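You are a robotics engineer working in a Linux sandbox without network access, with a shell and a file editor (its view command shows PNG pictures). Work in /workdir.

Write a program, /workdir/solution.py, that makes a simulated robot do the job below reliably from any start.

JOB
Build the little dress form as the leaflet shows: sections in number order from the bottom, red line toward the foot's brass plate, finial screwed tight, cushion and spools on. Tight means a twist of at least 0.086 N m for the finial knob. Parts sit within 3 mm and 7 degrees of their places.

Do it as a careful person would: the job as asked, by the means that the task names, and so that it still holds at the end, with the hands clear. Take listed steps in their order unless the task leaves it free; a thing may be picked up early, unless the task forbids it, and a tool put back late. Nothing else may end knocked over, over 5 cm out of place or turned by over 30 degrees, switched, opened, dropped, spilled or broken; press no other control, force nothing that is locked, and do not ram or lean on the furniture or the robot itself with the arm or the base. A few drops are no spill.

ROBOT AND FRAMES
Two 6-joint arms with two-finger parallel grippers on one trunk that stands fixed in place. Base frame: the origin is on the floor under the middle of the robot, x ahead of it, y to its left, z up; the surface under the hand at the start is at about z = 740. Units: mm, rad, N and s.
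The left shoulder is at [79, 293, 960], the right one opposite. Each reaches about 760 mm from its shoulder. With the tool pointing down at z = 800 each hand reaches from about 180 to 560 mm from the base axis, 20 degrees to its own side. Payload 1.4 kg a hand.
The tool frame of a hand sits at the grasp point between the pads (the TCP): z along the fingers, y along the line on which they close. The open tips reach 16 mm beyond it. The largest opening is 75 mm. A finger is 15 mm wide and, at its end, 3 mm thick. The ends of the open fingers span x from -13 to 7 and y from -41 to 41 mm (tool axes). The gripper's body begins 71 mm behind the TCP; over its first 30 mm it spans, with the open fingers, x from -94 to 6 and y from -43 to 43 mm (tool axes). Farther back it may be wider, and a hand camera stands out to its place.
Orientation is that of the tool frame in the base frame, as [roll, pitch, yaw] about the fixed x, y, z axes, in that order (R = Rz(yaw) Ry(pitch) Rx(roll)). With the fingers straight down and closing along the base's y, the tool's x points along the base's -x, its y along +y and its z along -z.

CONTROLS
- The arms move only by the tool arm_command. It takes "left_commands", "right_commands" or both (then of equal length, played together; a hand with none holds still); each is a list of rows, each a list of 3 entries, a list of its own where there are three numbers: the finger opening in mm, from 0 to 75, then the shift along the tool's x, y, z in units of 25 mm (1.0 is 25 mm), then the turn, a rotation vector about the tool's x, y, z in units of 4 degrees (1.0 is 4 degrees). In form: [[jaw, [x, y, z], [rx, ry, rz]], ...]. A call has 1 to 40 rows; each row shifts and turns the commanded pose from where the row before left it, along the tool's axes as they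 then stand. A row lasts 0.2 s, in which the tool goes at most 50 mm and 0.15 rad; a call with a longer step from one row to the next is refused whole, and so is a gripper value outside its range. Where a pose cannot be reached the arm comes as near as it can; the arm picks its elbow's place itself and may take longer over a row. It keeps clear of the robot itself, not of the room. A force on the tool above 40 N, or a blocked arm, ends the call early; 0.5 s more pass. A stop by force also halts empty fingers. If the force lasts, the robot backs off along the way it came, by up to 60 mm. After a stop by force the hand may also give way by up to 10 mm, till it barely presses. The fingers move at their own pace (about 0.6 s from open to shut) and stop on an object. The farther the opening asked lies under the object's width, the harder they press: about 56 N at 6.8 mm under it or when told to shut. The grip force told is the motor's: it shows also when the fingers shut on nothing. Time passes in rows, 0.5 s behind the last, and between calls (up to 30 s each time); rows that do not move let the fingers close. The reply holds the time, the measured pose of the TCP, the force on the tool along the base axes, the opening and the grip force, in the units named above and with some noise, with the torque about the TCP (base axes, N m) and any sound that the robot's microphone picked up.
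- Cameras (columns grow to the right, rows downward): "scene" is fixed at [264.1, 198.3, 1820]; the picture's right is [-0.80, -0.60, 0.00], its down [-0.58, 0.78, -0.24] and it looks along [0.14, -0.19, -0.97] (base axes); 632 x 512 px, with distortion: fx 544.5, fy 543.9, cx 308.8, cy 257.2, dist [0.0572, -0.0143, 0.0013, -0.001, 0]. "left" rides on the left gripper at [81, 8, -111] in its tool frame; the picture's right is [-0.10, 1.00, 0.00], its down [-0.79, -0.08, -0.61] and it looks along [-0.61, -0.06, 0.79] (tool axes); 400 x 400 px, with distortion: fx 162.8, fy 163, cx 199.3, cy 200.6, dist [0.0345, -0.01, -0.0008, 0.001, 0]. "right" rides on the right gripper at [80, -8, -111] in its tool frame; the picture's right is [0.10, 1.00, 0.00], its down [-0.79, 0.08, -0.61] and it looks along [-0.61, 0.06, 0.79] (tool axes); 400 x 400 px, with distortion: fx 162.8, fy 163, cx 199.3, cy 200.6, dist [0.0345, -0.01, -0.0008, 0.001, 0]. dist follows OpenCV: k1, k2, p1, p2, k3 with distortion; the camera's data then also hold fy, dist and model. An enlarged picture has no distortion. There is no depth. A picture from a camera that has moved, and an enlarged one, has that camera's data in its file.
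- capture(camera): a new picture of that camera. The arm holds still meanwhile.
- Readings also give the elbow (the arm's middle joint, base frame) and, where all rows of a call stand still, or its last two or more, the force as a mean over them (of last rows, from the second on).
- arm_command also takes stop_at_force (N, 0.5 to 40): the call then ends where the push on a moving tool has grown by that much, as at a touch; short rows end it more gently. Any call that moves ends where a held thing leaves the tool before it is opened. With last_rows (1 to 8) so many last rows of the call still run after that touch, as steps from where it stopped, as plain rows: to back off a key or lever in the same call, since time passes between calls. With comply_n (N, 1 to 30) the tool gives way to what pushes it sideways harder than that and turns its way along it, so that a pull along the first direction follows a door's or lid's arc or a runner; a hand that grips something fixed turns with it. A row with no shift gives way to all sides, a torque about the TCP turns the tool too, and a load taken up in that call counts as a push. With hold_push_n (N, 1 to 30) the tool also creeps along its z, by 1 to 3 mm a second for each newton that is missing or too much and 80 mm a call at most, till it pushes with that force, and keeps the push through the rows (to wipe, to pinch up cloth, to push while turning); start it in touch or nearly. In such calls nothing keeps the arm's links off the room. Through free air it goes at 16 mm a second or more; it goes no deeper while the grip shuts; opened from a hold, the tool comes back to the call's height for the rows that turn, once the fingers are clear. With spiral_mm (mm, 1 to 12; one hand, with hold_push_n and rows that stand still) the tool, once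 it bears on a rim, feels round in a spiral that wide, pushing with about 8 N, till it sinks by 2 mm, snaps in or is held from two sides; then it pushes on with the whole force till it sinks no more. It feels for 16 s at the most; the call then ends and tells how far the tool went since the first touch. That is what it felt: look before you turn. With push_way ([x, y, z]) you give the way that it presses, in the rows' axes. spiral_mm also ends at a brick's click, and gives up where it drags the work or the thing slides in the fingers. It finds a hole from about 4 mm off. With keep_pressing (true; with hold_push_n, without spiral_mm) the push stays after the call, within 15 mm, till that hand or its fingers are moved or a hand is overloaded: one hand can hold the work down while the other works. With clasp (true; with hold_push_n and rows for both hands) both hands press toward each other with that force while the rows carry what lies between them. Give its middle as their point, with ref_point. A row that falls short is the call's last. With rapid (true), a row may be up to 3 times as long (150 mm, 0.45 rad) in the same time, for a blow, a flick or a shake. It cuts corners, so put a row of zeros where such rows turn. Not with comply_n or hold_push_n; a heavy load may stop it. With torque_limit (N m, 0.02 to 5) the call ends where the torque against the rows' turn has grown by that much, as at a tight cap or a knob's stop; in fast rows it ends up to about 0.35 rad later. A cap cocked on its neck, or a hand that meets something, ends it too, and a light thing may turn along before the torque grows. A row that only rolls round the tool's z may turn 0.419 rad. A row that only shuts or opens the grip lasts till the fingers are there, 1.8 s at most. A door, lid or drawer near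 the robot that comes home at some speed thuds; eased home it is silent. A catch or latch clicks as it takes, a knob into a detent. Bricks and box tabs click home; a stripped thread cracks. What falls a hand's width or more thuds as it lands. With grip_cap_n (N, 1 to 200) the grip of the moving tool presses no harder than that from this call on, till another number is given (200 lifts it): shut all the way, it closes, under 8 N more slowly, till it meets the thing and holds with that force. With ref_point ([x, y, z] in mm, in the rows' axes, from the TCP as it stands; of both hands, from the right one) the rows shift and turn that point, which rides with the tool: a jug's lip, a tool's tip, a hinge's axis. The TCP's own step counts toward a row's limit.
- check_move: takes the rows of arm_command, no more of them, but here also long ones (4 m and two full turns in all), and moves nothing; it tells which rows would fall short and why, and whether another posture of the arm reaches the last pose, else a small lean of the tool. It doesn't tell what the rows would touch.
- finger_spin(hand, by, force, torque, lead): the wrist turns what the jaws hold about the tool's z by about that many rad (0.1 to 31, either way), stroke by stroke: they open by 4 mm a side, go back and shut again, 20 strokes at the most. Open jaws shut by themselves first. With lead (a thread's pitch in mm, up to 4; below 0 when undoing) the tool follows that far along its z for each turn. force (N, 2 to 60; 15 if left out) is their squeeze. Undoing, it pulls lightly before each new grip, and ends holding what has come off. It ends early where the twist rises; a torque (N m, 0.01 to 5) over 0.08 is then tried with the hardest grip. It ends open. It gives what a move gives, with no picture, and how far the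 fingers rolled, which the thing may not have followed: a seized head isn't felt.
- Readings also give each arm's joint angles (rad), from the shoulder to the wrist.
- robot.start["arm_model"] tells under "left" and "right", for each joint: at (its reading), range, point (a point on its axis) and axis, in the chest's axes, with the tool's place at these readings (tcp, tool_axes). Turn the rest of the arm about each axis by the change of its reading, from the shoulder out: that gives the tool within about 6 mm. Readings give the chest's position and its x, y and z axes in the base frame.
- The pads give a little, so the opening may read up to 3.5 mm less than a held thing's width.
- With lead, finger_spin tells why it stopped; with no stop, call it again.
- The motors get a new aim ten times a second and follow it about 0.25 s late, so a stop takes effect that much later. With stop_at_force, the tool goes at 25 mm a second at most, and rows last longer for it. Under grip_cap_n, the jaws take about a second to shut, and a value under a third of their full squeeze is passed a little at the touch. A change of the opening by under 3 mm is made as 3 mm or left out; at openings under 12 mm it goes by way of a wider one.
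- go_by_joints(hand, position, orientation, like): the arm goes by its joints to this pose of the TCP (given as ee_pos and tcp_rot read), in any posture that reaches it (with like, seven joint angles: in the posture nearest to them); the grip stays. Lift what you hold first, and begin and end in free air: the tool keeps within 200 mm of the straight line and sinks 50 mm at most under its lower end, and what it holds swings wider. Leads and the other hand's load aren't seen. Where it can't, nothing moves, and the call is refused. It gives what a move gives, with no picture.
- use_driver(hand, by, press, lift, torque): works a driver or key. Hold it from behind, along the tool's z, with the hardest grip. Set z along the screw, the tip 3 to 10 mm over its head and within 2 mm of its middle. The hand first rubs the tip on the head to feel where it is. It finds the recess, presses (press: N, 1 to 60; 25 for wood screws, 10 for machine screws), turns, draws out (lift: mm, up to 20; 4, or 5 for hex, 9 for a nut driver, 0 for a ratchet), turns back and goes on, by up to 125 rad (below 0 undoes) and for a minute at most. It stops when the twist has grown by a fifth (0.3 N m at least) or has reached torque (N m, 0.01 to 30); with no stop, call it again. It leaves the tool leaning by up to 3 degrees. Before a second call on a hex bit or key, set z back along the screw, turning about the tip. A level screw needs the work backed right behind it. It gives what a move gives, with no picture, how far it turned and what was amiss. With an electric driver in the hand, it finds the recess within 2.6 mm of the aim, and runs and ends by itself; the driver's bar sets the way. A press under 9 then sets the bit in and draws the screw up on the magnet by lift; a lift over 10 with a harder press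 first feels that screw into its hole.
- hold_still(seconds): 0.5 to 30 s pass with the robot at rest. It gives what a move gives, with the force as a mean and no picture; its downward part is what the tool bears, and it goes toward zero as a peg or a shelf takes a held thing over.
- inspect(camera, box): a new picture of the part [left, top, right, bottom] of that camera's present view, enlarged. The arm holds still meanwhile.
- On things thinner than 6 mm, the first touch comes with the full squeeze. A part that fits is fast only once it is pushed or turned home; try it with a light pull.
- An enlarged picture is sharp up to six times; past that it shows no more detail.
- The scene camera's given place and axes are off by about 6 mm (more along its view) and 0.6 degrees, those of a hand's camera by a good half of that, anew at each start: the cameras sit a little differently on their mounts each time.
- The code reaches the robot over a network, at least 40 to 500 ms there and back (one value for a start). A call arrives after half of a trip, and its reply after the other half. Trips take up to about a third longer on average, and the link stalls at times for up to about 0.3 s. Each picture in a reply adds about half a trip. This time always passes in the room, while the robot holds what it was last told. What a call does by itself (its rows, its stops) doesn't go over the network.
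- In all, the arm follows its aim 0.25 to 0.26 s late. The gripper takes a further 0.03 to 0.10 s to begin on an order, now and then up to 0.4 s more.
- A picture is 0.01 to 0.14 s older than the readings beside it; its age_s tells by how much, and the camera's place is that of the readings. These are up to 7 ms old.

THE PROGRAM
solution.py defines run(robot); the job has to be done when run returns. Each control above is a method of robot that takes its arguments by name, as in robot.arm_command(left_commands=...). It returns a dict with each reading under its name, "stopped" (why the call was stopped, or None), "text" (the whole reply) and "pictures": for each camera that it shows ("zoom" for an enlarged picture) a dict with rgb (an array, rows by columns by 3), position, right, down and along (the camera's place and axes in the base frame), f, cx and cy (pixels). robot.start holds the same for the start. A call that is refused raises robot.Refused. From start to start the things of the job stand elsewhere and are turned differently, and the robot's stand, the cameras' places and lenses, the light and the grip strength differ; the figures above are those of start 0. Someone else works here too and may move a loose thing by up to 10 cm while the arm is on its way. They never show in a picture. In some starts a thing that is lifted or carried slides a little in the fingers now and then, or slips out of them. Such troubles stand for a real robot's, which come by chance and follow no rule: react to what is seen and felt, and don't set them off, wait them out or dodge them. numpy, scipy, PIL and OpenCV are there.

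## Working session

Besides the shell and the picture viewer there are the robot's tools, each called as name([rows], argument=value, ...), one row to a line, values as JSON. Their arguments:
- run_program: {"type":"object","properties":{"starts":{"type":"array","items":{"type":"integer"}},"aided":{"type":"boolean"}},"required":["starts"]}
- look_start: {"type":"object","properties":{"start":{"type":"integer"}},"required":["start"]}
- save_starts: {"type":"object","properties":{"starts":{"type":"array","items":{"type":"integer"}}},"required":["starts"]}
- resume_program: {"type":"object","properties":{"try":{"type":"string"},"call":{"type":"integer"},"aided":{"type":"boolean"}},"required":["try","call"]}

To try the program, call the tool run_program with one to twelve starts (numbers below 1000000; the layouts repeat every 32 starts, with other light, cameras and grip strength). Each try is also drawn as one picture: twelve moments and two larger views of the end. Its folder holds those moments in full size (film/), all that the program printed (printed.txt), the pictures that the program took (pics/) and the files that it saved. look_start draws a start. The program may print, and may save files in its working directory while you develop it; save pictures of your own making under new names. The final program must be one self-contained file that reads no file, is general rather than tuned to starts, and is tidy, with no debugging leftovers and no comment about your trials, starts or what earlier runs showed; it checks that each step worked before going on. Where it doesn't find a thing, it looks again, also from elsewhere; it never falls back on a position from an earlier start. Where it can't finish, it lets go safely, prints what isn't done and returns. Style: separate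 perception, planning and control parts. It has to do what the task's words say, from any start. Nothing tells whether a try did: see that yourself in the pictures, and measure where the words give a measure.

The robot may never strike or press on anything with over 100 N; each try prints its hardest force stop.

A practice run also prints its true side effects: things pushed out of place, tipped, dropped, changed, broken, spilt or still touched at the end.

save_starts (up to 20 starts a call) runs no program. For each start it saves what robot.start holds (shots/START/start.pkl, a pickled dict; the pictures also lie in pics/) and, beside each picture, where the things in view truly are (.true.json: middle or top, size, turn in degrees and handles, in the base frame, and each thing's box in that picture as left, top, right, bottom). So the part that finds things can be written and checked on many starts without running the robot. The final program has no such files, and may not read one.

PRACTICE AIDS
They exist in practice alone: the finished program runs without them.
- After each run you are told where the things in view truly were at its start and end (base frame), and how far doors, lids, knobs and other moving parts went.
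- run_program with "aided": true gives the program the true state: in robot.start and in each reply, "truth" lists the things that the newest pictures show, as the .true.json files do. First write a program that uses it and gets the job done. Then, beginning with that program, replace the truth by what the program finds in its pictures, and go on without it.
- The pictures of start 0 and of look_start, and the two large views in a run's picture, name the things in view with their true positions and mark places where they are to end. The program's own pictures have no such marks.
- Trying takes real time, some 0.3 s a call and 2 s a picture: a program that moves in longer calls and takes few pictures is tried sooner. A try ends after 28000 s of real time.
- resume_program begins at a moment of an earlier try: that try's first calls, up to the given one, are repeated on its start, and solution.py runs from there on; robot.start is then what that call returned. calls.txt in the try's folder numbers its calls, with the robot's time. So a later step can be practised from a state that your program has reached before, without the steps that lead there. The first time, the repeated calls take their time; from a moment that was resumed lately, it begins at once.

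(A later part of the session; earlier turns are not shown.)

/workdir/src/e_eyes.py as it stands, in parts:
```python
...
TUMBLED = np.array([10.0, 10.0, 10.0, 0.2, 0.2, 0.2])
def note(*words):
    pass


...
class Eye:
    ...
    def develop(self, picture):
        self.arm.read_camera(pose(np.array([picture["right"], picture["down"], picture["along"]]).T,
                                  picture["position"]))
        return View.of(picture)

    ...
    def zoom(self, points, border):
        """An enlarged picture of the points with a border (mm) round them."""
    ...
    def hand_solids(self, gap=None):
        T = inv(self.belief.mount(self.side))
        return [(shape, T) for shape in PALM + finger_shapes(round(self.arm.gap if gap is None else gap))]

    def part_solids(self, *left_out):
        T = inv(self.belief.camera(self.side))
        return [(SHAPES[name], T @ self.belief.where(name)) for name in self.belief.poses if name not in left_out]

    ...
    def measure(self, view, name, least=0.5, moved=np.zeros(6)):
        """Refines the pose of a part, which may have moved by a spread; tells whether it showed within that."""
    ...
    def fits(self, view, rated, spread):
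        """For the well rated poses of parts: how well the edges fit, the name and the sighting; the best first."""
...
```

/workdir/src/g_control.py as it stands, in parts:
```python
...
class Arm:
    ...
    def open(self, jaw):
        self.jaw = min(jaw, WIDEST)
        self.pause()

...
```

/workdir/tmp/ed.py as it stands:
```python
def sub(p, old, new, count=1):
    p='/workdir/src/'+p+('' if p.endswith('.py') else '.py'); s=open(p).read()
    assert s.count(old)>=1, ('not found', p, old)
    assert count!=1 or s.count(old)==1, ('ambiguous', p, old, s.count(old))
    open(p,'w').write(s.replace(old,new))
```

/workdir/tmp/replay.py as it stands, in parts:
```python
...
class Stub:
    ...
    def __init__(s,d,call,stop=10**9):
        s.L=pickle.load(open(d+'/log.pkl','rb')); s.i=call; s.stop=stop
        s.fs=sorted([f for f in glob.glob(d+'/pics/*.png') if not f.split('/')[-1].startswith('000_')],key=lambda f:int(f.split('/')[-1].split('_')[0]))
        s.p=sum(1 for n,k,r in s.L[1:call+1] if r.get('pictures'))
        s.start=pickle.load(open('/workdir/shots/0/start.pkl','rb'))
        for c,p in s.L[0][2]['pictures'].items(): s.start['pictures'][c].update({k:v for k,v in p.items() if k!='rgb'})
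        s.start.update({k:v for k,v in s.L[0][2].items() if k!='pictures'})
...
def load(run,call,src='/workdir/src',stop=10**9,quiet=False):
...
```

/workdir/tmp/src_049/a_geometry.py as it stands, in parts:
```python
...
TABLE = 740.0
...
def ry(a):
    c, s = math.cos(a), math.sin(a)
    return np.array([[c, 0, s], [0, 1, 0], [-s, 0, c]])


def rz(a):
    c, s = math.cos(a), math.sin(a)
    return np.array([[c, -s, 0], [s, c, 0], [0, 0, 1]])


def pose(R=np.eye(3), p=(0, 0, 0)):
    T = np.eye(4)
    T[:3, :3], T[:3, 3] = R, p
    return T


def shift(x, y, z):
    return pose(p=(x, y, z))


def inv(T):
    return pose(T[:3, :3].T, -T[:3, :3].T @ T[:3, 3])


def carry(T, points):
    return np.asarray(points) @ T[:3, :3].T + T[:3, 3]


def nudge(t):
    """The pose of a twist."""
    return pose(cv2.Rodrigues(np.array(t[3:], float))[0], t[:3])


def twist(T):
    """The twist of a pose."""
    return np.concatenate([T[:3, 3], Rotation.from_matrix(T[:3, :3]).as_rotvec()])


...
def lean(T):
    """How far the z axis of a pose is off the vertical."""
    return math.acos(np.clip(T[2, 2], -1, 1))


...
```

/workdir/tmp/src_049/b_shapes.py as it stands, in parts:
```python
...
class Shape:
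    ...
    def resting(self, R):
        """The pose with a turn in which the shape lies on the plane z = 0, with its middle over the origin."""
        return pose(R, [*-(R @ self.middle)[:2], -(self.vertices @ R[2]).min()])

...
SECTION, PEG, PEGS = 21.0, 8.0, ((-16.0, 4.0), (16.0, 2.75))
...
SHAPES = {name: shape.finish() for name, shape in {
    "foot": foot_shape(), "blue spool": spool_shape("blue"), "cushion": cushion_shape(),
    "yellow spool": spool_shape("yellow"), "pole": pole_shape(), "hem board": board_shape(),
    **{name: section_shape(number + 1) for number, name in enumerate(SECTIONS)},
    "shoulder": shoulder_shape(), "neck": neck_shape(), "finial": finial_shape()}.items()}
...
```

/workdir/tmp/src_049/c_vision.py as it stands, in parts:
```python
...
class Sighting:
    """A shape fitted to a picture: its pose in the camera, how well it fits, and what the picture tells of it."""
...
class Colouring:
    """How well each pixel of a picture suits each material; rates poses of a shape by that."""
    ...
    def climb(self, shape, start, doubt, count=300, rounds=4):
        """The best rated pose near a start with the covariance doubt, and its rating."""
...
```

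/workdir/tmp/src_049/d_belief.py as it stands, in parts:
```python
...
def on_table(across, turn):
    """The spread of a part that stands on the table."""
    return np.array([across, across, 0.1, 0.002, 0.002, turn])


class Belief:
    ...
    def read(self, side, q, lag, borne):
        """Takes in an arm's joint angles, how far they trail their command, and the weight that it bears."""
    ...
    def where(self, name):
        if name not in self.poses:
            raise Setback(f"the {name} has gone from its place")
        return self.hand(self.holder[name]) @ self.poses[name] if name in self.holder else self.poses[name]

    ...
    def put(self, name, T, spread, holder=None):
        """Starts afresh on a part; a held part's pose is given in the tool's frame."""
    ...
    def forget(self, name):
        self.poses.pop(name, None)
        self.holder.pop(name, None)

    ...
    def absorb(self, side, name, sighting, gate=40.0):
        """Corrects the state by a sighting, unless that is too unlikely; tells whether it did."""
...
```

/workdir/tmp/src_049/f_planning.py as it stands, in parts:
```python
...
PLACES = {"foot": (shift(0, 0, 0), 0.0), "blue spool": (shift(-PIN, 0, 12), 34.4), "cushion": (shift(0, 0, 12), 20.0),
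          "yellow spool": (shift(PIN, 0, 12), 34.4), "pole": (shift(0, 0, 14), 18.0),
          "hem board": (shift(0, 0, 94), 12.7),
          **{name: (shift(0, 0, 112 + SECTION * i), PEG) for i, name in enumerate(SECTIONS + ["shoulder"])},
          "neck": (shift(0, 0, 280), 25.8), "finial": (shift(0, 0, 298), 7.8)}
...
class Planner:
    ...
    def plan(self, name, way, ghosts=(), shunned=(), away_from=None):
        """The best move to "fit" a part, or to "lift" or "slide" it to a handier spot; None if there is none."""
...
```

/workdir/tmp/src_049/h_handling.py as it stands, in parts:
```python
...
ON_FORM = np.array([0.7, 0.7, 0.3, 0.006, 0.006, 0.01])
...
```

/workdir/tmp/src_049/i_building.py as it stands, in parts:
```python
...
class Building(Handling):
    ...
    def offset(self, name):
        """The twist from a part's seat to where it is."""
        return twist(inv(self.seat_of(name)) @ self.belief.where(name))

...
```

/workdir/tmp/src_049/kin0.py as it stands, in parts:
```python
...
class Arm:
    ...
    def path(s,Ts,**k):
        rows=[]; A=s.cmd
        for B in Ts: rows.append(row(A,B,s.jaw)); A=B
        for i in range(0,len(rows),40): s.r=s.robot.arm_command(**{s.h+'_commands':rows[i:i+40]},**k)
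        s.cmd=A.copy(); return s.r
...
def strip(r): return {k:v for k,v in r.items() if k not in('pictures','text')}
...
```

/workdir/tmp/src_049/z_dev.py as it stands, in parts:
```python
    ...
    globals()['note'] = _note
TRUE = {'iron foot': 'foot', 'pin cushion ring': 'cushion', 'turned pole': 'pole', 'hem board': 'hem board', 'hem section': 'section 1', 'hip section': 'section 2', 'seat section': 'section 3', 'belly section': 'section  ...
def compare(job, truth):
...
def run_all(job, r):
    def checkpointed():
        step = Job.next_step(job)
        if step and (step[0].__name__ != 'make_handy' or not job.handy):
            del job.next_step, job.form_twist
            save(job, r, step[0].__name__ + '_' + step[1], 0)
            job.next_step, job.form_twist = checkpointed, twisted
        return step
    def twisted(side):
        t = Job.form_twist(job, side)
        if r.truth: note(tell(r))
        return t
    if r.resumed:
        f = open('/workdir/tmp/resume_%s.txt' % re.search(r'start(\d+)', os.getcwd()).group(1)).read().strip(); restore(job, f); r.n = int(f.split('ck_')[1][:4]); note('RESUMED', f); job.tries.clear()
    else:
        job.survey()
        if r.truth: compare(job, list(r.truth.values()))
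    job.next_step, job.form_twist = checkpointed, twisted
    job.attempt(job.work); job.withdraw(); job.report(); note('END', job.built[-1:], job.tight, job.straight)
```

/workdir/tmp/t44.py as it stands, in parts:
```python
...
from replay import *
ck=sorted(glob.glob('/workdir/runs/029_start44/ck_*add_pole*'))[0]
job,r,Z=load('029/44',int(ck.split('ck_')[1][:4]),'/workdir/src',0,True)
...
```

```bash
cd /workdir && sed -n 235,285p src/e_eyes.py; sed -n 302,335p src/e_eyes.py; grep -n "def fallen" -A4 src/d_belief.py; grep -n "def on_foot" -A4 src/d_belief.py;  grep -n "def put" -A14 src/d_belief.py; grep -n "def forget" -A6 src/d_belief.py; grep -n "^PEG\|^SECTION\b" src/b_shapes.py
```

```text
        """Looks closely at a spot, and takes a wanted part that is there into the belief; tells whether it did."""
        reach = 105 if half_width > 36 else 66 if half_width > 16 or self.belief.lost else 55
        view = self.zoom(around(spot, reach), 0)
        colouring = Colouring(view, self.felt, self.hand_solids() + self.part_solids())
        note("spot", spot, half_width)
        fit, name, sighting = self.fits(view, self.candidates(colouring, spot)[:5], on_table(20, 0.3))[0]
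        if name not in wanted or sighting.quality < (0.5 if name in ("cushion", "foot") else 0.6):
            fit = 0.0
        if fit < 0.85 and any(self.hunt(view, lost, spot, reach / 2, fit + 0.05) for lost in wanted & self.belief.lost):
            return True
        return fit > 0 and self.adopt(name, sighting)

    def hunt(self, view, name, spot, reach, least=0.0):
        """Seeks a lost part in any attitude round a spot; tells whether it is now in the belief."""
        colouring = Colouring(view, self.felt, self.hand_solids(), self.part_solids())
        for fit, _, sighting in self.fits(view, self.tumbles(colouring, name, spot, reach)[:10], TUMBLED):
            if fit <= max(least, 0.55):
                break
            suited = np.divide(*colouring.cover(SHAPES[name], sighting.pose[None]))[0]
            afloat = hovering(SHAPES[name], self.belief.camera(self.side) @ sighting.pose, relief(self.belief))
            note("hunt", name, fit, sighting, float(suited), float(afloat))
            if fit + suited > 1.22 and abs(afloat) < 15:
                return self.adopt(name, sighting, lean_allowed=True)
        return False

    def adopt(self, name, sighting, lean_allowed=False):
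        """Takes a newly seen part into the belief: on the table, unless it is clearly above that."""
        camera, shape = self.belief.camera(self.side), SHAPES[name]
        T = camera @ sighting.pose
        level = lean(T) < 0.1 or not lean_allowed
        rest = shape.resting(rz(heading(T)) if level else T[:3, :3])
        ray = T[:3, 3] - camera[:3, 3]
        rest[:3, 3] = camera[:3, 3] + ray * (TABLE + rest[2, 3] - camera[2, 3]) / ray[2]
        if lean_allowed and T[2, 3] > rest[2, 3] + 8:
            self.belief.put(name, T, TUMBLED)
        else:
            self.belief.put(name, rest, on_table(30, 0.3) + FALLEN * (not level))
        if not self.belief.absorb(self.side, name, sighting, 40.0 if lean_allowed else 20.0):
            self.belief.forget(name)
        return name in self.belief.poses

    def confirm(self, name, spread):
        """Looks for a part where it is believed to be, and then farther and farther round there.

        A held part may stand before anything, so at last a fainter outline will do for it.
        """
        view = self.zoom(carry(self.belief.where(name), SHAPES[name].vertices), 16)
        looks = [(1, 0.5), (3, 0.55), (7, 0.6)] + [(1, 0.38)] * (name in self.belief.holder)
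        found = any(self.measure(view, name, least, spread * scale) for scale, least in looks)
        return found and not self.turned_round(view, name)

    def sweep(self, fixed=(), for_chart=False):
        """Takes a whole picture, checks the parts in it that aren't fixed, and names the things that are new."""
        view = self.glance()
        self.learn_felt(view)
        if for_chart:
            self.records.append((view, self.arm.q, self.belief.pushed[self.side], self.arm.gap))
        for name in sorted(self.belief.poses, key=lambda name: -SHAPES[name].size):
            if name in fixed or name in self.belief.holder or self.in_sight(name) < (0.6 if name == "foot" else 0.9):
                continue
            if not self.measure(view, name) and self.vacated(view, name) > 0.25:
                if not self.confirm(name, on_table(2.5, 0.07)):
                    note("GONE", name)
                    self.belief.forget(name)
        seen_here = []
        while wanted := set(SHAPES) - set(self.belief.poses) - set(fixed):
            spots = [(spot, width) for spot, width in self.strangers(view)
                     if all(norm(spot - other) > 25 for other in seen_here)
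                     and sum(norm(spot - other) < 30 for other in self.tried) < 2]
            if not spots:
                break
            seen_here.append(spots[0][0])
            if not self.identify(*spots[0], wanted):
                self.tried.append(spots[0][0])
        if "foot" in self.belief.poses and self.in_sight("foot") > 0.7:
            spot = self.belief.where("foot")[:3, 3] + UP * 20
            for name in self.belief.lost - set(fixed):
                self.hunt(self.zoom(around(spot, 115), 0), name, spot, 85)


def chart_table(eyes, belief):
    """From the pictures kept for it: the mask of the table top, and points on all things that aren't parts."""
    levels = [4, 14, 26, 42, 62, 90, 130, 180, 250]
    clear = np.zeros((len(levels), *MAP_POINTS.shape[:2]), bool)
    foreign = np.zeros(MAP_POINTS.shape[:2], bool)
84:    def fallen(self, name):
85-        return name not in self.holder and lean(self.poses[name]) > 0.5
86-
87-    def on_foot(self, name):
88-        """Whether a part is on or over the foot."""
87:    def on_foot(self, name):
88-        """Whether a part is on or over the foot."""
89-        if name == "foot" or "foot" not in self.poses or self.fallen(name):
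90-            return False
91-        return norm((self.where(name) - self.where("foot"))[:2, 3]) < 70
93:    def put(self, name, T, spread, holder=None):
94-        """Starts afresh on a part; a held part's pose is given in the tool's frame."""
95-        self.forget(name)
96-        self.poses[name] = T
97-        self.met.add(name)
98-        if holder:
99-            self.holder[name] = holder
100-        slot = self.slot[name]
101-        self.covariance[slot], self.covariance[:, slot] = 0, 0
102-        self.loosen(name, spread + FALLEN * self.fallen(name))
103-
104:    def put_on(self, name, under, T, spread):
105-        """Starts afresh on a part that rests on another, and so shares that one's errors."""
106-        self.put(name, T, spread)
107-        own, other, carried = self.slot[name], self.slot[under], adjoint(inv(T) @ self.poses[under])
108-        shared = carried @ self.covariance[other]
109-        self.covariance[own] += shared
110-        self.covariance[:, own] += shared.T
111-        self.covariance[own, own] += shared[:, other] @ carried.T
112-
113-    def loosen(self, name, spread):
114-        """Allows for a part having moved. The pole's turn, which hardly shows, is kept by fingers and socket."""
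115-        if name == "pole" and (name in self.holder or self.on_foot(name)):
116-            spread = spread * [1, 1, 1, 1, 1, 0]
117-        shape = SHAPES[name]
118-        level = adjoint(pose(self.poses[name][:3, :3].T, shape.middle) if self.fallen(name) else np.eye(4))
121:    def forget(self, name):
122-        self.poses.pop(name, None)
123-        self.holder.pop(name, None)
124-
125-    def hand_slopes(self, side):
126-        """How the state twists a tool, in the base frame."""
127-        T, points, axes = chain(side, self.q[side])
125:SECTION, PEG, PEGS = 21.0, 8.0, ((-16.0, 4.0), (16.0, 2.75))
```

```bash
cd /workdir && cat > tmp/t71.py <<'EOF'
import glob,re,numpy as np
rows=[]
for f in sorted(glob.glob('/workdir/runs/04[1-8]_start*/log.txt')+glob.glob('/workdir/runs/050_start*/log.txt')):
    L=open(f).read().splitlines()
    for i,l in enumerate(L):
        if 'gripped pole' in l:
            j=i-1; seq=[]
            while 'again' in L[j] or '] at ' in L[j]:
                seq.insert(0,L[j].split('] ',1)[1].replace('again ','').strip()); j-=1
            rows.append((len(seq),f.split('/')[-2],' | '.join(seq),l.split('gap')[1][:6]))
print(len(rows),np.bincount([r[0] for r in rows]))
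for r in rows:
    if r[0]>=3: print(*r[1:])
EOF
python3 tmp/t71.py | sed 's/  */ /g'
```

```text
108 [ 0 46 25 17 6 14]
041_start18 at [-1.3 0.2 -2.7] | glide [-1.1 -1.3 1.4] | glide [-0.4 0. 1.1] 10.80
041_start19 at [-1.6 0.2 -2.4] | glide [-0.5 -2.5 3.9] | glide [ 0.4 -0.5 -0.1] 22.30
041_start19 at [-1. -1.2 -1.6] | glide [ 2.6 -0.8 2.9] | glide [-0.4 0.8 1.2] 10.80
041_start21 at [-2.7 0.2 -7.7] | glide [0.1 1.3 2.8] | glide [-1.2 -0.1 -3.4] | ease [ 0.4 -1.7 2.1] | glide [ 1.4 -2.7 0. ] 10.80
041_start25 at [-1.7 -0.9 -5.5] | glide [-0.4 -1.7 -5.5] | glide [ 0.3 -1.1 -0.3] 10.90
041_start26 at [-1.3 1.1 -5.4] | glide [ 0.5 1.3 -2.4] | glide [-0.8 0.1 -1.2] 10.70
042_start40 at [-0.9 -0.2 2.3] | glide [-0. -2.6 2. ] | glide [-0.1 -0.5 -0.7] 10.60
042_start43 at [-0.6 2.5 -1.2] | glide [-3. 0.3 -3.6] | glide [-0.4 -0. -2. ] | ease [ 5. -2.1 7.6] | glide [ 0.9 -0.7 1.1] 10.80
042_start45 at [-2. -0.1 -2. ] | glide [1.2 1.3 1.5] | glide [-0.5 0.2 1.8] | ease [ 1.3 -0.2 -0.6] 10.80
042_start57 at [-0.2 -0.1 -2. ] | glide [-0.9 1.5 -2.1] | glide [ 0.6 -0.4 -0.2] 10.70
042_start58 at [-0.9 3.1 -6.6] | glide [-0.3 1.7 -3.7] | glide [ 4.4 -0.5 11.4] | ease [-1.2 0. -2.5] | glide [-1.3 -0.9 -2.1] 10.70
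043_start227 at [-0.2 -1.4 -3.6] | glide [-0.8 2.4 -3.1] | glide [-0.4 1.3 -0.5] 10.90
043_start229 at [-0.6 0.7 -2.2] | glide [0.1 2.4 0.9] | glide [0.8 1.1 1.6] | ease [-1.1 -0.5 -2.4] | glide [-0.2 -1.1 -1.1] 10.80
043_start233 at [ 0.1 0.4 -4.7] | glide [0.5 1.7 4.9] | glide [-0. 0.5 3.5] | ease [0.3 1.6 3.7] | glide [0.3 1.2 2.2] 0.00 
043_start234 at [-1.7 -1.2 -6.9] | glide [-0.5 2. 1.4] | glide [-0.5 1.4 -0.3] 10.80
043_start238 at [-1.7 -1.7 -4.8] | glide [-2.1 3. -2.2] | glide [-1.2 -0. -2.7] | ease [-0.6 -1. 1.2] 22.20
043_start243 at [-2. 1.3 -4.2] | glide [-1.6 1.2 -2.3] | glide [ 0.6 0.6 -0.6] 22.20
043_start243 at [-0.7 -0.2 -1.8] | glide [-1.2 -1.3 -2.1] | glide [-1. -0.5 -1.2] 10.70
044_start233 at [-0.2 -2.7 -8. ] | glide [2.7 2. 6.3] | glide [-0.5 0.6 4.8] | ease [-1.2 1.4 -3.3] | glide [-3.1 -0.3 -3.5] 10.80
044_start238 at [-0.4 1.4 -2.9] | glide [-0. 2.1 0.9] | glide [-0.6 0. 0.1] 10.80
045_start323 at [-1.3 -0.4 -3.8] | glide [-1. -2.9 0.7] | glide [1. 2. 1.7] | ease [-1.2 1.4 -4.6] | glide [ 0.1 0.3 -1.3] 10.60
045_start325 at [-1.8 0.2 -1.1] | glide [1.8 0. 1.4] | glide [ 1.5 0.7 -0.2] 10.90
045_start327 at [-1.5 0.1 -2.2] | glide [-0.6 0.4 -2.1] | glide [-0. 1.1 -0.1] 10.90
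047_start346 at [-1. -2.5 -1. ] | glide [-2.1 -3.3 2.3] | glide [1.5 0.1 9. ] | ease [3.1 1.8 6.7] | glide [ -2.8 3. -13.3] 0.00 
047_start346 at [ 1.2 1. -8.7] | glide [ 2. -2.8 4.7] | glide [ 0.3 0.2 -1.3] 10.60
047_start347 at [-0.9 1.1 -2.4] | glide [0.1 1.9 1.6] | glide [-0.5 -0.7 1.7] | ease [ 0.2 -1.3 1.6] | glide [ 0.2 -1.4 0.6] 11.10
047_start361 at [-0.7 -1.6 -3.7] | glide [-0.5 0.6 2.7] | glide [0.6 0.7 2.9] | ease [ 0.6 -2.4 -5.2] | glide [ 1.9 -1.2 1.4] 10.90
047_start366 at [-1.2 -0.6 -6.1] | glide [-0.8 -0.3 -3.4] | glide [-1.3 1.3 -1.3] | ease [-0.4 0.8 -1.8] | glide [ 0.8 -1.2 0.5] 10.80
048_start384 at [-1.7 -0.9 -1.3] | glide [-0.7 -2. -1.2] | glide [-0.7 -1.2 -0.2] 10.70
048_start387 at [ 1. -0.3 -2.6] | glide [-1.3 -2.1 0.6] | glide [-0.6 -1.5 1.7] | ease [0.2 0.1 1.1] 10.80
048_start391 at [-2. 1.8 -1.1] | glide [0.1 0.8 1.8] | glide [ 1.4 -0.1 1.3] 11.00
048_start399 at [-2.2 -0.3 -2.1] | glide [-1. 1.1 1.4] | glide [ 0.6 -1.3 2.1] | ease [-1.1 -1.4 -0.3] 10.80
048_start405 at [-1.6 0.1 -5. ] | glide [-1.7 2.1 -1. ] | glide [ 0.3 -2. 1.4] | ease [ 1.1 -0.8 1.8] | glide [ 0.3 -1.4 2.2] 10.80
048_start406 at [-0.2 0.7 -1.8] | glide [1.7 0.1 2.5] | glide [0.6 0. 2.1] | ease [ 0.9 -1.2 0.3] 10.80
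048_start410 at [-1.6 -0.9 -5. ] | glide [ 1. -2.4 3.3] | glide [ 0.2 -1.3 2.2] | ease [ 2. -0.8 7. ] | glide [-1. -0.2 -5.4] 10.80
050_start28 at [-0.5 -0.2 -4.7] | glide [-0.3 3.6 2. ] | glide [-0.2 1. 2.1] | ease [-1.4 -3. -1.8] | glide [-0.8 0.4 0.2] 10.70
050_start30 at [-1.4 0.5 -4.3] | glide [-0.2 1.2 -1.9] | glide [-0.8 0.5 -1.8] | ease [-1.6 -0. -0. ] 10.80
```

```bash
cd /workdir && grep -n "^STRETCHED" src/*.py; grep -n "def elbow_room" -A8 src/f_planning.py; grep -l "stage pole" runs/04*/log.txt runs/03*/log.txt | while read f; do n=$(grep "plan pole lift" $f | awk '{print $(NF)}' | tr '\n' ' '); echo "$f: $n $(tail -1 $(dirname $f)/printed.txt | cut -c1-40)"; done | grep " 1\.[3-7]\| 0\.[2-9]" | cut -c1-170; cat > tmp/t72.py <<'EOF'
import sys,time; sys.path.insert(0,'/workdir/tmp')
from replay import *
run=sys.argv[1]; 
import glob
ck=[f for f in glob.glob('/workdir/runs/'+run.replace('/','_start')+'/ck_*add_pole*')][0]
job,r,Z=load(run,int(ck.split('ck_')[1][:4]),quiet=True)
from z_dev import *
np.set_printoptions(precision=2,suppress=True,linewidth=200)
b=job.belief
def lay(x,y,a):
    T=SHAPES['pole'].resting(rz(a)@ry(math.pi/2)); c=carry(T,SHAPES['pole'].centre)
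    T[:3,3]+=[x-c[0],y-c[1],TABLE]; return T
def say(T):
    c=carry(T,SHAPES['pole'].centre); return '(%d,%d) top %.0f lean %.2f'%(c[0],c[1],math.degrees(math.atan2(T[1,2],T[0,2])),lean(T))
p=b.where('pole')[:3,3].copy()
for a in map(float,sys.argv[2:]):
    T=lay(p[0]+45*math.cos(a),p[1]+45*math.sin(a),a); out=say(T); t0=time.time()
    job.moves['pole'].clear()
    for k in range(6):
        b.put('pole',T,on_table(1,0.02))
        m=job.plan('pole','lift')
        if m is None: out+=' -> NONE'; break
        job.moves['pole'].append(m)
        T=m.target; out+=' -%s%.0f-> %s'%(m.side[0],m.cost,say(T))
        if lean(T)<0.2: break
        T=shift(0,0,0)@T
        c=carry(T,SHAPES['pole'].centre); T=lay(c[0],c[1],math.atan2(T[1,2],T[0,2]))
    print(out,'%.0fs'%(time.time()-t0))
EOF
python3 tmp/t72.py 050/28 3.14 0 1.57
```

```text
src/a_geometry.py:114:STRETCHED = -0.6
254:    def elbow_room(self, points):
255-        """How far points of the table are from its edges and from things that aren't parts."""
256-        return self.free[cells_of(points)]
257-
258-    def amend_chart(self):
259-        """A charted thing in the middle of which a part turns out to stand was that part."""
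260-        for name in self.belief.poses:
261-            x, y, z = self.belief.where(name)[:3, 3]
262-            distances = norm(self.fixtures[:, :2] - [x, y], axis=1)
runs/043_start233/log.txt: 1.75 0.00  Not finished: not on the form: section 4
runs/037_start2/log.txt: 0.00 1.75 1.75 0.00  
runs/037_start5/log.txt: 0.00 1.57 0.00  
(598,328) top 180 lean 1.57 -l37-> (320,240) top 47 lean 1.00 -l8-> (580,159) top 0 lean 0.00 2s
(688,328) top 0 lean 1.57 -l37-> (580,160) top 45 lean 1.75 -l33-> (580,160) top 45 lean 1.30 -l34-> (559,100) top 158 lean 1.75 -l5-> (320,240) top 0 lean 0.00 2s
(644,373) top 90 lean 1.57 -> NONE 0s
```

```bash
cd /workdir && cat > tmp/t72.py <<'EOF'
import sys,time; sys.path.insert(0,'/workdir/tmp')
from replay import *
run,name=sys.argv[1],sys.argv[2]
import glob
ck=[f for f in glob.glob('/workdir/runs/'+run.replace('/','_start')+'/ck_*add_pole*')][0]
job,r,Z=load(run,int(ck.split('ck_')[1][:4]),quiet=True)
from z_dev import *
np.set_printoptions(precision=2,suppress=True,linewidth=200)
b=job.belief; S=SHAPES[name]
def lay(x,y,a):
    T=S.resting(rz(a)@ry(1.75)); c=carry(T,S.centre)
    T[:3,3]+=[x-c[0],y-c[1],TABLE]; return T
def say(T):
    c=carry(T,S.centre); return '(%d,%d)%.0f/%.2f'%(c[0],c[1],math.degrees(math.atan2(T[1,2],T[0,2])),lean(T))
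for arg in sys.argv[3:]:
    x,y,a=map(float,arg.split(','))
    T=lay(x,y,math.radians(a)); out=say(T); t0=time.time()
    job.moves[name].clear()
    for k in range(8):
        b.put(name,T,on_table(1,0.02))
        m=job.plan(name,'lift')
        if m is None: out+=' -> NONE'; break
        job.moves[name].append(m)
        T=m.target; out+=' %s%.0f>%s'%(m.side[0],m.cost,say(T))
        if lean(T)<0.05: break
        c=carry(T,S.centre); T=lay(c[0],c[1],math.atan2(T[1,2],T[0,2]))
    print(out,'%.0fs'%(time.time()-t0))
print({n:b.where(n)[:2,3].round(0).tolist() for n in b.poses if b.where(n)[1,3]>-150})
EOF
python3 tmp/t72.py 050/28 pole 581,159,135 581,159,180 581,159,-135 581,159,-160 581,159,45 600,330,180 600,330,-160 620,330,135 640,330,90 560,330,90;  python3 tmp/last.py 049/28:-14:12
```

```text
(581,159)135/1.75 l6>(320,240)0/0.00 0s
(581,159)180/1.75 l5>(320,240)0/0.00 0s
(581,159)-135/1.75 l6>(320,240)0/0.00 0s
(581,159)-160/1.75 l5>(320,240)0/0.00 0s
(581,159)45/1.75 l33>(580,160)45/1.75 l33>(580,160)45/1.50 l35>(580,160)45/1.75 r35>(560,-140)-62/1.75 r31>(479,-359)172/1.75 r5>(499,-440)0/0.00 5s
(600,330)180/1.75 l36>(320,239)-73/1.00 l7>(580,159)0/0.00 2s
(600,330)-160/1.75 l36>(320,239)-73/1.00 l7>(580,159)0/0.00 2s
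(620,330)135/1.75 -> NONE 0s
(640,330)90/1.75 -> NONE 0s
(560,330)90/1.75 l10>(320,240)0/0.00 1s
{'section 6': [350.0, 422.0], 'shoulder': [484.0, 206.0], 'section 4': [592.0, 417.0], 'neck': [638.0, -5.0], 'section 3': [401.0, 301.0], 'foot': [347.0, -2.0], 'section 2': [481.0, 399.0], 'blue spool': [347.0, 59.0], 'cushion': [346.0, -2.0], 'yellow spool': [346.0, -66.0], 'pole': [560.0, 284.0]}
```

View /workdir/tmp/o.png

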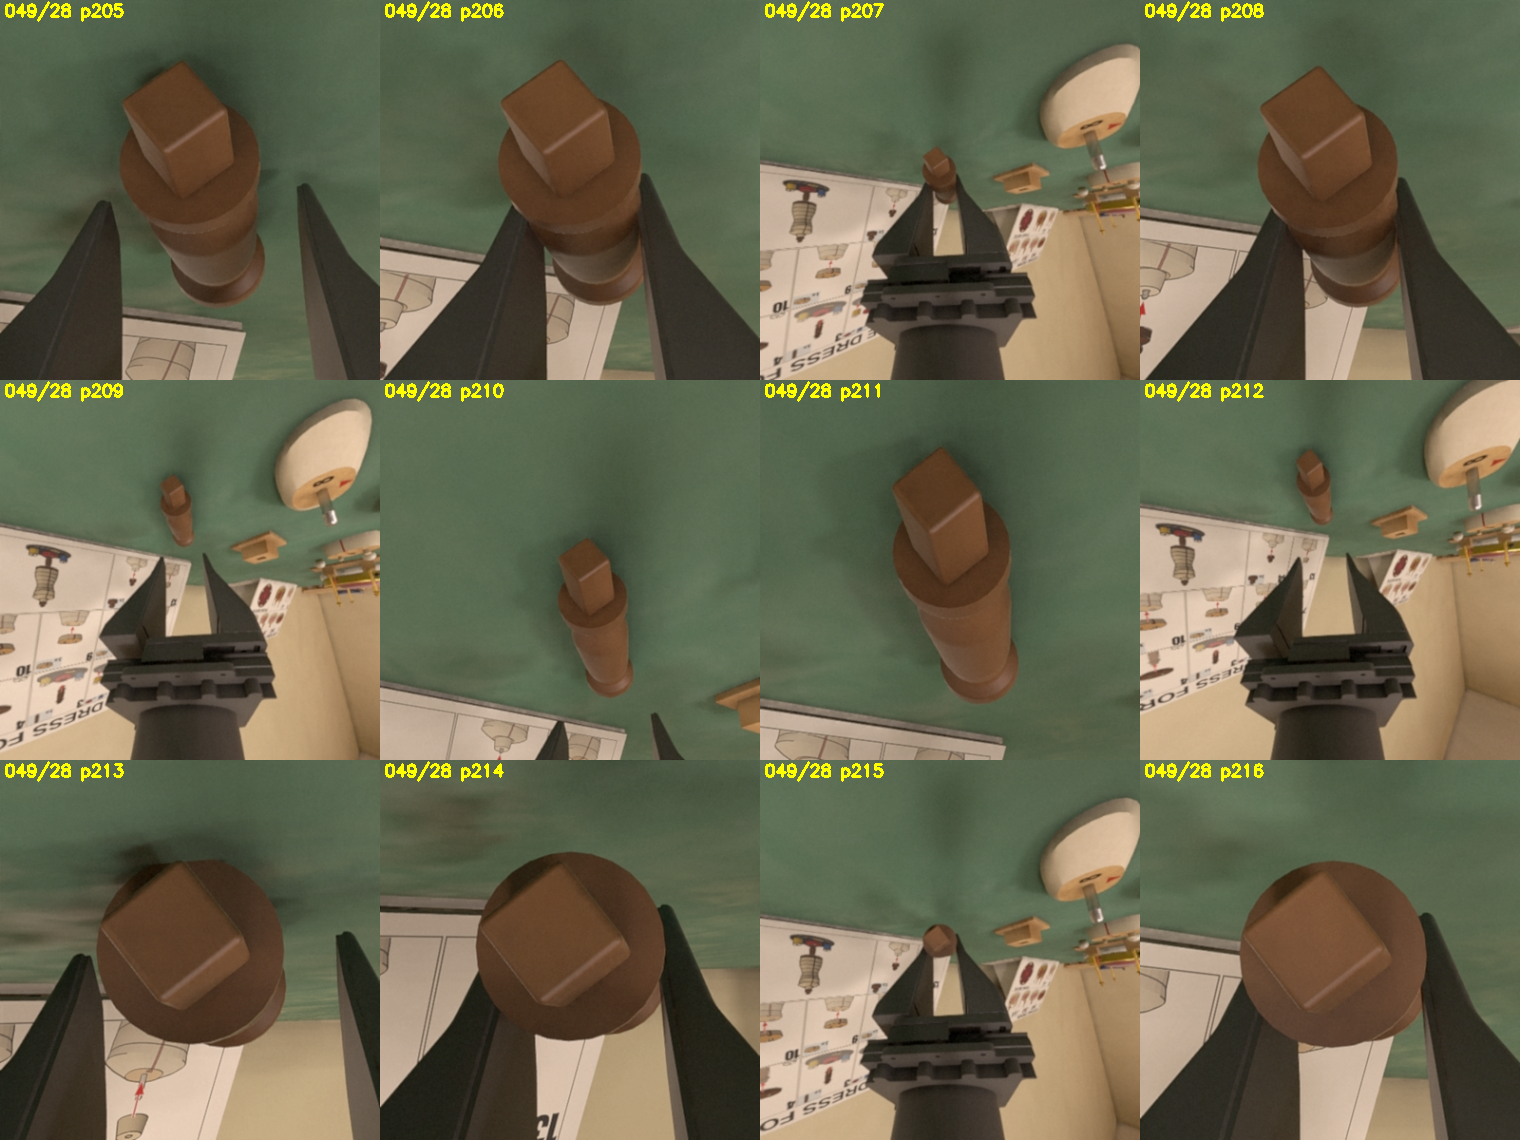

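```bash
cd /workdir && grep -n "^class Colouring" -A78 src/c_vision.py | cut -d- -f2- ; grep -n "^class Sighting" -A28 src/c_vision.py | cut -d- -f2-; grep -n "def score" -A5 src/c_vision.py; grep -n "^TUMBLED\|^FALLEN" src/*.py; grep -n "def absorb" -A16 src/d_belief.py; grep -n "def lost" -A4 src/d_belief.py; ls runs/050_start30/ck_*section*
```

```text
222:class Colouring:
    """How well each pixel of a picture suits each material; rates poses of a shape by that."""

    def __init__(self, view, felt, hidden, behind=(), table_only=True):
        """Hidden solids count neither way, and with table_only nor does what shows beyond the felt's edge.

        Solids that may lie behind the shape claim the pixels that suit them.
        """
        self.view = view = view.shrunk(view.focal[0] / 260)
        features = colour_features(cv2.GaussianBlur(view.image, (0, 0), 0.6)) - felt
        bare = felt_share(features)
        spread = 0.11 + 0.12 * norm(PALETTE[:, 1:], axis=1)
        distance = ((features - PALETTE[:, None, None]) / np.column_stack([spread * 0 + 0.55, spread, spread])
                    [:, None, None]) ** 2
        maps = (1 - bare) * (0.1 + 0.9 * np.exp(-0.5 * distance.sum(3)))
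        rows, columns = np.nonzero(view.silhouette(behind))
        if len(rows):
            expected = cast(view.rays(np.column_stack([columns, rows])), behind)[1]
            maps[:, rows, columns] -= maps[expected, rows, columns] * (expected >= 0)
        maps -= bare
        maps[MATERIAL["felt"]] = 0
        if table_only:
            maps *= hull_of(bare > 0.5)
        self.maps = np.pad(maps * ~view.silhouette(hidden), ((0, 0), (1, 1), (1, 1)))

    def cover(self, shape, poses):
        """How much of the picture suits a shape at each pose, and how much it covers there."""
        turned = poses[:, :3, :3].transpose(0, 2, 1)
        points = shape.patches @ turned + poses[:, None, :3, 3]
        facing = -np.einsum("ijk,ijk->ij", shape.patch_normals @ turned, points)
        pixels = np.clip(self.view.project(points) + 1.5, 0, self.view.extent + 1).astype(int)
        suits = self.maps[shape.patch_materials, pixels[..., 1], pixels[..., 0]]
        areas = np.maximum(facing, 0) / np.maximum(points[..., 2], 30) ** 3 * shape.patch_area
        return (areas * suits).sum(1), areas.sum(1)

    def rate(self, shape, poses):
        """Grows with the area that a shape covers at each pose and with the share of it that suits."""
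        suited, area = self.cover(shape, poses)
        return suited * abs(suited) / (area + 1e-9)

    def climb(self, shape, start, doubt, count=300, rounds=4):
        """The best rated pose near a start with the covariance doubt, and its rating."""
        random = np.random.default_rng(0)
        values, vectors = np.linalg.eigh(doubt)
        root = vectors * np.sqrt(np.maximum(values, 0))
        for scale in 0.55 ** np.arange(rounds):
            twists = random.normal(size=(count, 6)) @ root.T * scale
            twists[0] = 0
            poses = np.tile(np.eye(4), (count, 1, 1))
            poses[:, :3, :3], poses[:, :3, 3] = Rotation.from_rotvec(twists[:, 3:]).as_matrix(), twists[:, :3]
            ratings = self.rate(shape, start @ poses)
            start = start @ poses[ratings.argmax()]
        return start, ratings.max()
163:class Sighting:
    """A shape fitted to a picture: its pose in the camera, how well it fits, and what the picture tells of it."""

    def __init__(self, view, shape, guess, doubt, others, on_felt, slack, start=None):
        """The guess has the covariance doubt; the edges are sought up to slack mm from the start."""
        self.shape, self.pose = shape, guess if start is None else start
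        self.quality = self.support = self.marked = 0.0
        self.pixel = pixel = max(carry(guess, shape.middle)[2], 30) / view.focal[0]
        trust = np.linalg.inv(doubt + np.diag([0.01] * 3 + [1e-6] * 3))
        coarse = max(slack / pixel / 5, 1)
        for factor, reach in ((coarse, 5), (coarse, 3), (coarse ** 0.5, 3), (1, 2)):
            outline = Outline(view.shrunk(factor), shape, self.pose, others, reach, on_felt)
            if len(outline.points) < 12:
                return
            for scale in (reach / 2, reach / 4, 0.6):
                errors, slopes = outline.errors(self.pose)
                weights = outline.strength / (1 + (errors / scale) ** 2) ** 2
                weighted = slopes.T * weights / (0.25 * max(1, weights.sum() / 80))
                self.information, pull = weighted @ slopes, weighted @ errors
                step = np.linalg.solve(self.information + trust, pull + trust @ twist(inv(self.pose) @ guess))
                self.pose, self.pull = self.pose @ nudge(step), pull - self.information @ step
        close = abs(outline.errors(self.pose)[0]) < max(0.7, shape.tolerance / pixel)
        met = close * np.minimum(2 * outline.strength, 1)
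        self.support = outline.contrast @ met
        self.quality = self.support / outline.contrast.sum()
        marks = np.isin(outline.sides, [MATERIAL["red"], MATERIAL["brass"]]).any(0)
        self.marked = met[marks].sum() / (marks.sum() + 1)
        self.outline = outline  # dev

193:    def score(self):
194-        """How well the edges fit, with the red and brass marks counting extra."""
195-        return self.quality + 0.2 * self.marked
196-
197-    def measurement(self, expected):
198-        """The twist from an expected pose to the seen one, and its covariance."""
src/d_belief.py:17:FALLEN = np.array([0, 0, 1.5, 0.08, 0.08, 0])
src/e_eyes.py:12:TUMBLED = np.array([10.0, 10.0, 10.0, 0.2, 0.2, 0.2])
150:    def absorb(self, side, name, sighting, gate=40.0):
151-        """Corrects the state by a sighting, unless that is too unlikely; tells whether it did."""
152-        expected, slopes = self.expect(side, name)
153-        change, noise = sighting.measurement(expected)
154-        noise[5, 5] += 1.0 if name in ROUND else 0.0
155-        weight = np.linalg.inv(self.doubt(slopes) + noise)
156-        self.surprise = change @ weight @ change  # dev
157-        if change @ weight @ change > gate:
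158-            return False
159-        shared = self.covariance @ slopes.T
160-        step = shared @ weight @ change
161-        self.covariance -= shared @ weight @ shared.T
162-        self.covariance = (self.covariance + self.covariance.T) / 2
163-        for key in SIDES:
164-            self.arm[key] += step[self.slot[key]]
165-        for key in self.poses:
166-            self.poses[key] = self.poses[key] @ nudge(step[self.slot[key]])
81:    def lost(self):
82-        return self.met - set(self.poses)
83-
84-    def fallen(self, name):
85-        return name not in self.holder and lean(self.poses[name]) > 0.5
runs/050_start30/ck_0129_stage_section2.pkl
runs/050_start30/ck_0149_stage_section5.pkl
runs/050_start30/ck_0410_add_section1.pkl
runs/050_start30/ck_0438_add_section2.pkl
runs/050_start30/ck_0467_add_section3.pkl
runs/050_start30/ck_0486_add_section3.pkl
runs/050_start30/ck_0513_add_section4.pkl
runs/050_start30/ck_0541_add_section5.pkl
runs/050_start30/ck_0568_add_section6.pkl
runs/050_start30/ck_0594_add_section7.pkl
```

```bash
cd /workdir/tmp && cat > e71.py <<'EOF'
from ed import sub
sub('e_eyes','''    def adopt(self, name, sighting, lean_allowed=False):''','''    def find_perched(self, name):
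        """Seeks a part that has come to lie askew near its believed place; tells whether the belief has it now."""
        shape, random, near = SHAPES[name], np.random.default_rng(0), self.belief.where(name)
        view = self.zoom(carry(near, shape.vertices), 25)
        self.belief.forget(name)
        colouring = Colouring(view, self.felt, self.hand_solids(), self.part_solids(), table_only=False)
        camera, rated = self.belief.camera(self.side), []
        for step in random.normal(size=(20, 6)) * PERCHED:
            start = inv(camera) @ near @ shift(0, 0, PEG) @ nudge(step)
            seen, rating = colouring.climb(shape, start, np.diag(0.6 * PERCHED) ** 2, 120, 5)
            rated.append((rating, name, [camera @ seen]))
        fit, _, sighting = self.fits(view, sorted(rated, key=lambda item: -item[0])[:12], TUMBLED)[0]
        note("perched", name, fit, sighting)
        if fit > 0.7:
            self.belief.put(name, camera @ sighting.pose, TUMBLED)
            self.belief.absorb(self.side, name, sighting)
        return name in self.belief.poses

    def adopt(self, name, sighting, lean_allowed=False):''')
sub('e_eyes','''TUMBLED = np.array([10.0, 10.0, 10.0, 0.2, 0.2, 0.2])
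''','''TUMBLED = np.array([10.0, 10.0, 10.0, 0.2, 0.2, 0.2])
# How far from its seat a part may lie and still stay on the form.
PERCHED = np.array([8.0, 8.0, 3.0, 0.2, 0.2, 0.25])
''')
EOF
python3 e71.py; cd /workdir; cat > tmp/t73.py <<'EOF'
import sys,time,json; sys.path.insert(0,'/workdir/tmp')
from replay import *
np.set_printoptions(precision=2,suppress=True,linewidth=200)
d='/workdir/runs/049_start30'
fs=sorted([f for f in glob.glob(d+'/pics/*.png') if not f.split('/')[-1].startswith('000_')],key=lambda f:int(f.split('/')[-1].split('_')[0]))
def pic(p):
    c=json.load(open(fs[p-1][:-3]+'json')); c['rgb']=cv2.imread(fs[p-1])[:,:,::-1].copy(); return c
job,r,Z=load('050/30',541)
from z_dev import *
import copy
b=job.belief
for n in job.built: b.poses[n]=shift(-1,-50,0)@b.poses[n]
base=copy.deepcopy(b.__dict__)
for p,side in ((220,'left'),(221,'left'),(223,'right'),(225,'right')):
  for side in ('left','right'):
    b.__dict__.update(copy.deepcopy(base))
    eye=job.eyes[side]; job.arms[side].fresh=False; job.arms[side].gap=55
    c=pic(p)
    view=eye.develop(c); job.arms[side].aim=job.arms[side].q; view=eye.develop(c)
    want=json.load(open(fs[221 if p<223 else 223][:-3]+'json'))
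    if side not in fs[221 if p<223 else 223]: continue
    b.put('section 5',b.where('section 4')@shift(0,0,21),ON_FORM)
    old=b.where('section 3').copy()
    ok=any(eye.measure(view,'section 3',0.4,ON_FORM*s) for s in (3,8))
    D=b.where('section 3')@inv(old)
    for n in job.built+['section 5']:
        if n!='section 3': b.poses[n]=b.where('section 3')@inv(PLACES['section 3'][0])@PLACES[n][0]
    eye.zoom=lambda *a: view
    t0=time.time(); found=eye.find_perched('section 5')
    print(p,side,found,'%.1fs'%(time.time()-t0),found and job.offset('section 5')*[1,1,1,57,57,57])
EOF
python3 tmp/t73.py 2>&1 | cut -c1-230
```

```text
[c541 p203 t0] measure section 3 q=0.44 n=68 px=0.26 True 3.82  chi=6
[c541 p203 t0] identify section 5 1.10 r0.00 | section 5 1.10 r0.00 | section 5 1.10 r0.00 | section 5 1.09 r0.00 
[c541 p203 t0] perched section 5 1.10 q=0.91 n=352 px=0.21 
220 right True 0.4s [ 4.5 -2.8  9.2  0.3  2.7  3.3]
[c541 p203 t0] measure section 3 q=0.39 n=60 px=0.26 False 3.83  chi=9
[c541 p203 t0] measure section 3 q=0.45 n=60 px=0.26 True 9.46  chi=6
[c541 p203 t0] identify section 5 0.31 r0.00 | section 5 0.28 r0.00 | section 5 0.28 r0.00 | section 5 0.24 r0.00 
[c541 p203 t0] perched section 5 0.31 q=0.20 n=48 px=0.23 
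221 right False 0.4s False
[c541 p203 t0] measure section 3 q=0.73 n=52 px=0.26 True 3.69  chi=2
[c541 p203 t0] identify section 5 1.01 r0.00 | section 5 1.01 r0.00 | section 5 0.26 r0.00 | section 5 0.25 r0.00 
[c541 p203 t0] perched section 5 1.01 q=0.82 n=318 px=0.24 
223 left True 0.4s [ 5.6 -2.3  7.2 22.8  0.9  3.2]
[c541 p203 t0] measure section 3 q=0.00 n=0 px=0.19 False 3.69  chi=9
[c541 p203 t0] measure section 3 q=0.00 n=0 px=0.19 False 9.40  chi=9
[c541 p203 t0] identify section 5 1.01 r0.00 | section 5 0.99 r0.00 | section 5 0.99 r0.00 | section 5 0.98 r0.00 
[c541 p203 t0] perched section 5 1.01 q=0.82 n=276 px=0.17 
225 left True 0.4s [ 7.7 -2.1  7.9 22.1  1.   4. ]
```

```bash
cd /workdir; cat > tmp/t74.py <<'EOF'
import sys,time,json; sys.path.insert(0,'/workdir/tmp')
from replay import *
np.set_printoptions(precision=1,suppress=True,linewidth=200)
d='/workdir/runs/049_start30'
fs=sorted([f for f in glob.glob(d+'/pics/*.png') if not f.split('/')[-1].startswith('000_')],key=lambda f:int(f.split('/')[-1].split('_')[0]))
def pic(p):
    c=json.load(open(fs[p-1][:-3]+'json')); c['rgb']=cv2.imread(fs[p-1])[:,:,::-1].copy(); return c
job,r,Z=load('050/30',541,quiet=True)
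from z_dev import *
b=job.belief
for n in job.built: b.poses[n]=shift(-1,-50,0)@b.poses[n]
side='right'; eye=job.eyes[side]; arm=job.arms[side]
rng=np.random.default_rng(0); ims=[]
for p in range(213,221):
    arm.fresh=False; arm.gap=39
    c=pic(p); view=eye.develop(c); arm.aim=arm.q; view=eye.develop(c)
    cam=b.camera(side); S4=b.where('section 4')
    hand=b.hand(side)
    out={}
    g5=pose(S4[:3,:3],hand[:3,3]+[0,0,-12])
    others=eye.hand_solids()
    for n,g in (('section 5',g5),('section 4',S4)):
        best=None
        for k in range(40):
            T=g@nudge(rng.normal(size=6)*[5,4,5,.02,.02,.03])
            s=Sighting(view,SHAPES[n],inv(cam)@T,np.diag([10,10,10,.03,.03,.1])**2,others,False,5.0)
            if best is None or s.quality>best.quality: best=s
        out[n]=best; others=others+[(SHAPES[n],best.pose)]
    rel=twist(inv(out['section 4'].pose@shift(0,0,21))@out['section 5'].pose)*[1,1,1,57,57,57]
    print(p,'hand',hand[:3,3],'q %.2f %.2f'%(out['section 5'].quality,out['section 4'].quality),'rel',rel,'s4',(cam@out['section 4'].pose)[:3,3],'s5 in hand',(inv(hand)@cam@out['section 5'].pose)[:3,3])
EOF
python3 tmp/t74.py 2>&1 | cut -c1-230; python3 tmp/last.py 049/30:213:8
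```

```text
213 hand [344.8  -9.  990.3] q 0.93 0.96 rel [ 3.4  3.9 34.6  0.4 -0.3 -2.6] s4 [342.4   0.1 916.3] s5 in hand [ 3.  -1.4 19.1]
214 hand [344.7  -9.  990.3] q 0.94 0.85 rel [ 3.1  3.8 34.2  0.4  0.1 -2.6] s4 [342.4  -0.6 916.6] s5 in hand [ 3.  -1.4 19.1]
215 hand [339.8  -7.2 970.6] q 0.94 0.87 rel [-0.1 -2.7 15.4 -0.   0.6  0.3] s4 [343.6  -1.6 915.8] s5 in hand [ 3.1 -1.4 19.1]
216 hand [343.1  -7.5 969. ] q 0.93 0.87 rel [ 0.2  0.2 13.7 -0.1  0.2  0.4] s4 [344.1  -1.7 915.9] s5 in hand [ 3.1 -1.4 19.1]
217 hand [341.4 -11.9 955.3] q 0.94 0.97 rel [19.1  2.2 -1.8 -0.8  0.6  7.4] s4 [340.   12.4 922.4] s5 in hand [ 1.5 -0.7 14.7]
218 hand [339.2 -11.  969.8] q 0.95 0.70 rel [ 3.2 -3.  19.  -0.4  5.  -0.9] s4 [343.2  -1.5 916.3] s5 in hand [ 1.6 -0.7 14.6]
219 hand [341.8  -9.4 969.9] q 0.95 0.84 rel [18.5  0.4 10.4  1.2  3.   6.9] s4 [342.1  15.9 925.6] s5 in hand [ 1.6 -0.7 14.6]
220 hand [340.8 -11.9 959.4] q 0.94 0.62 rel [ 5.4 -2.1  8.5 -0.4  2.6  2. ] s4 [343.5  -0.8 916.4] s5 in hand [ 1.9 -0.7 14.4]
```

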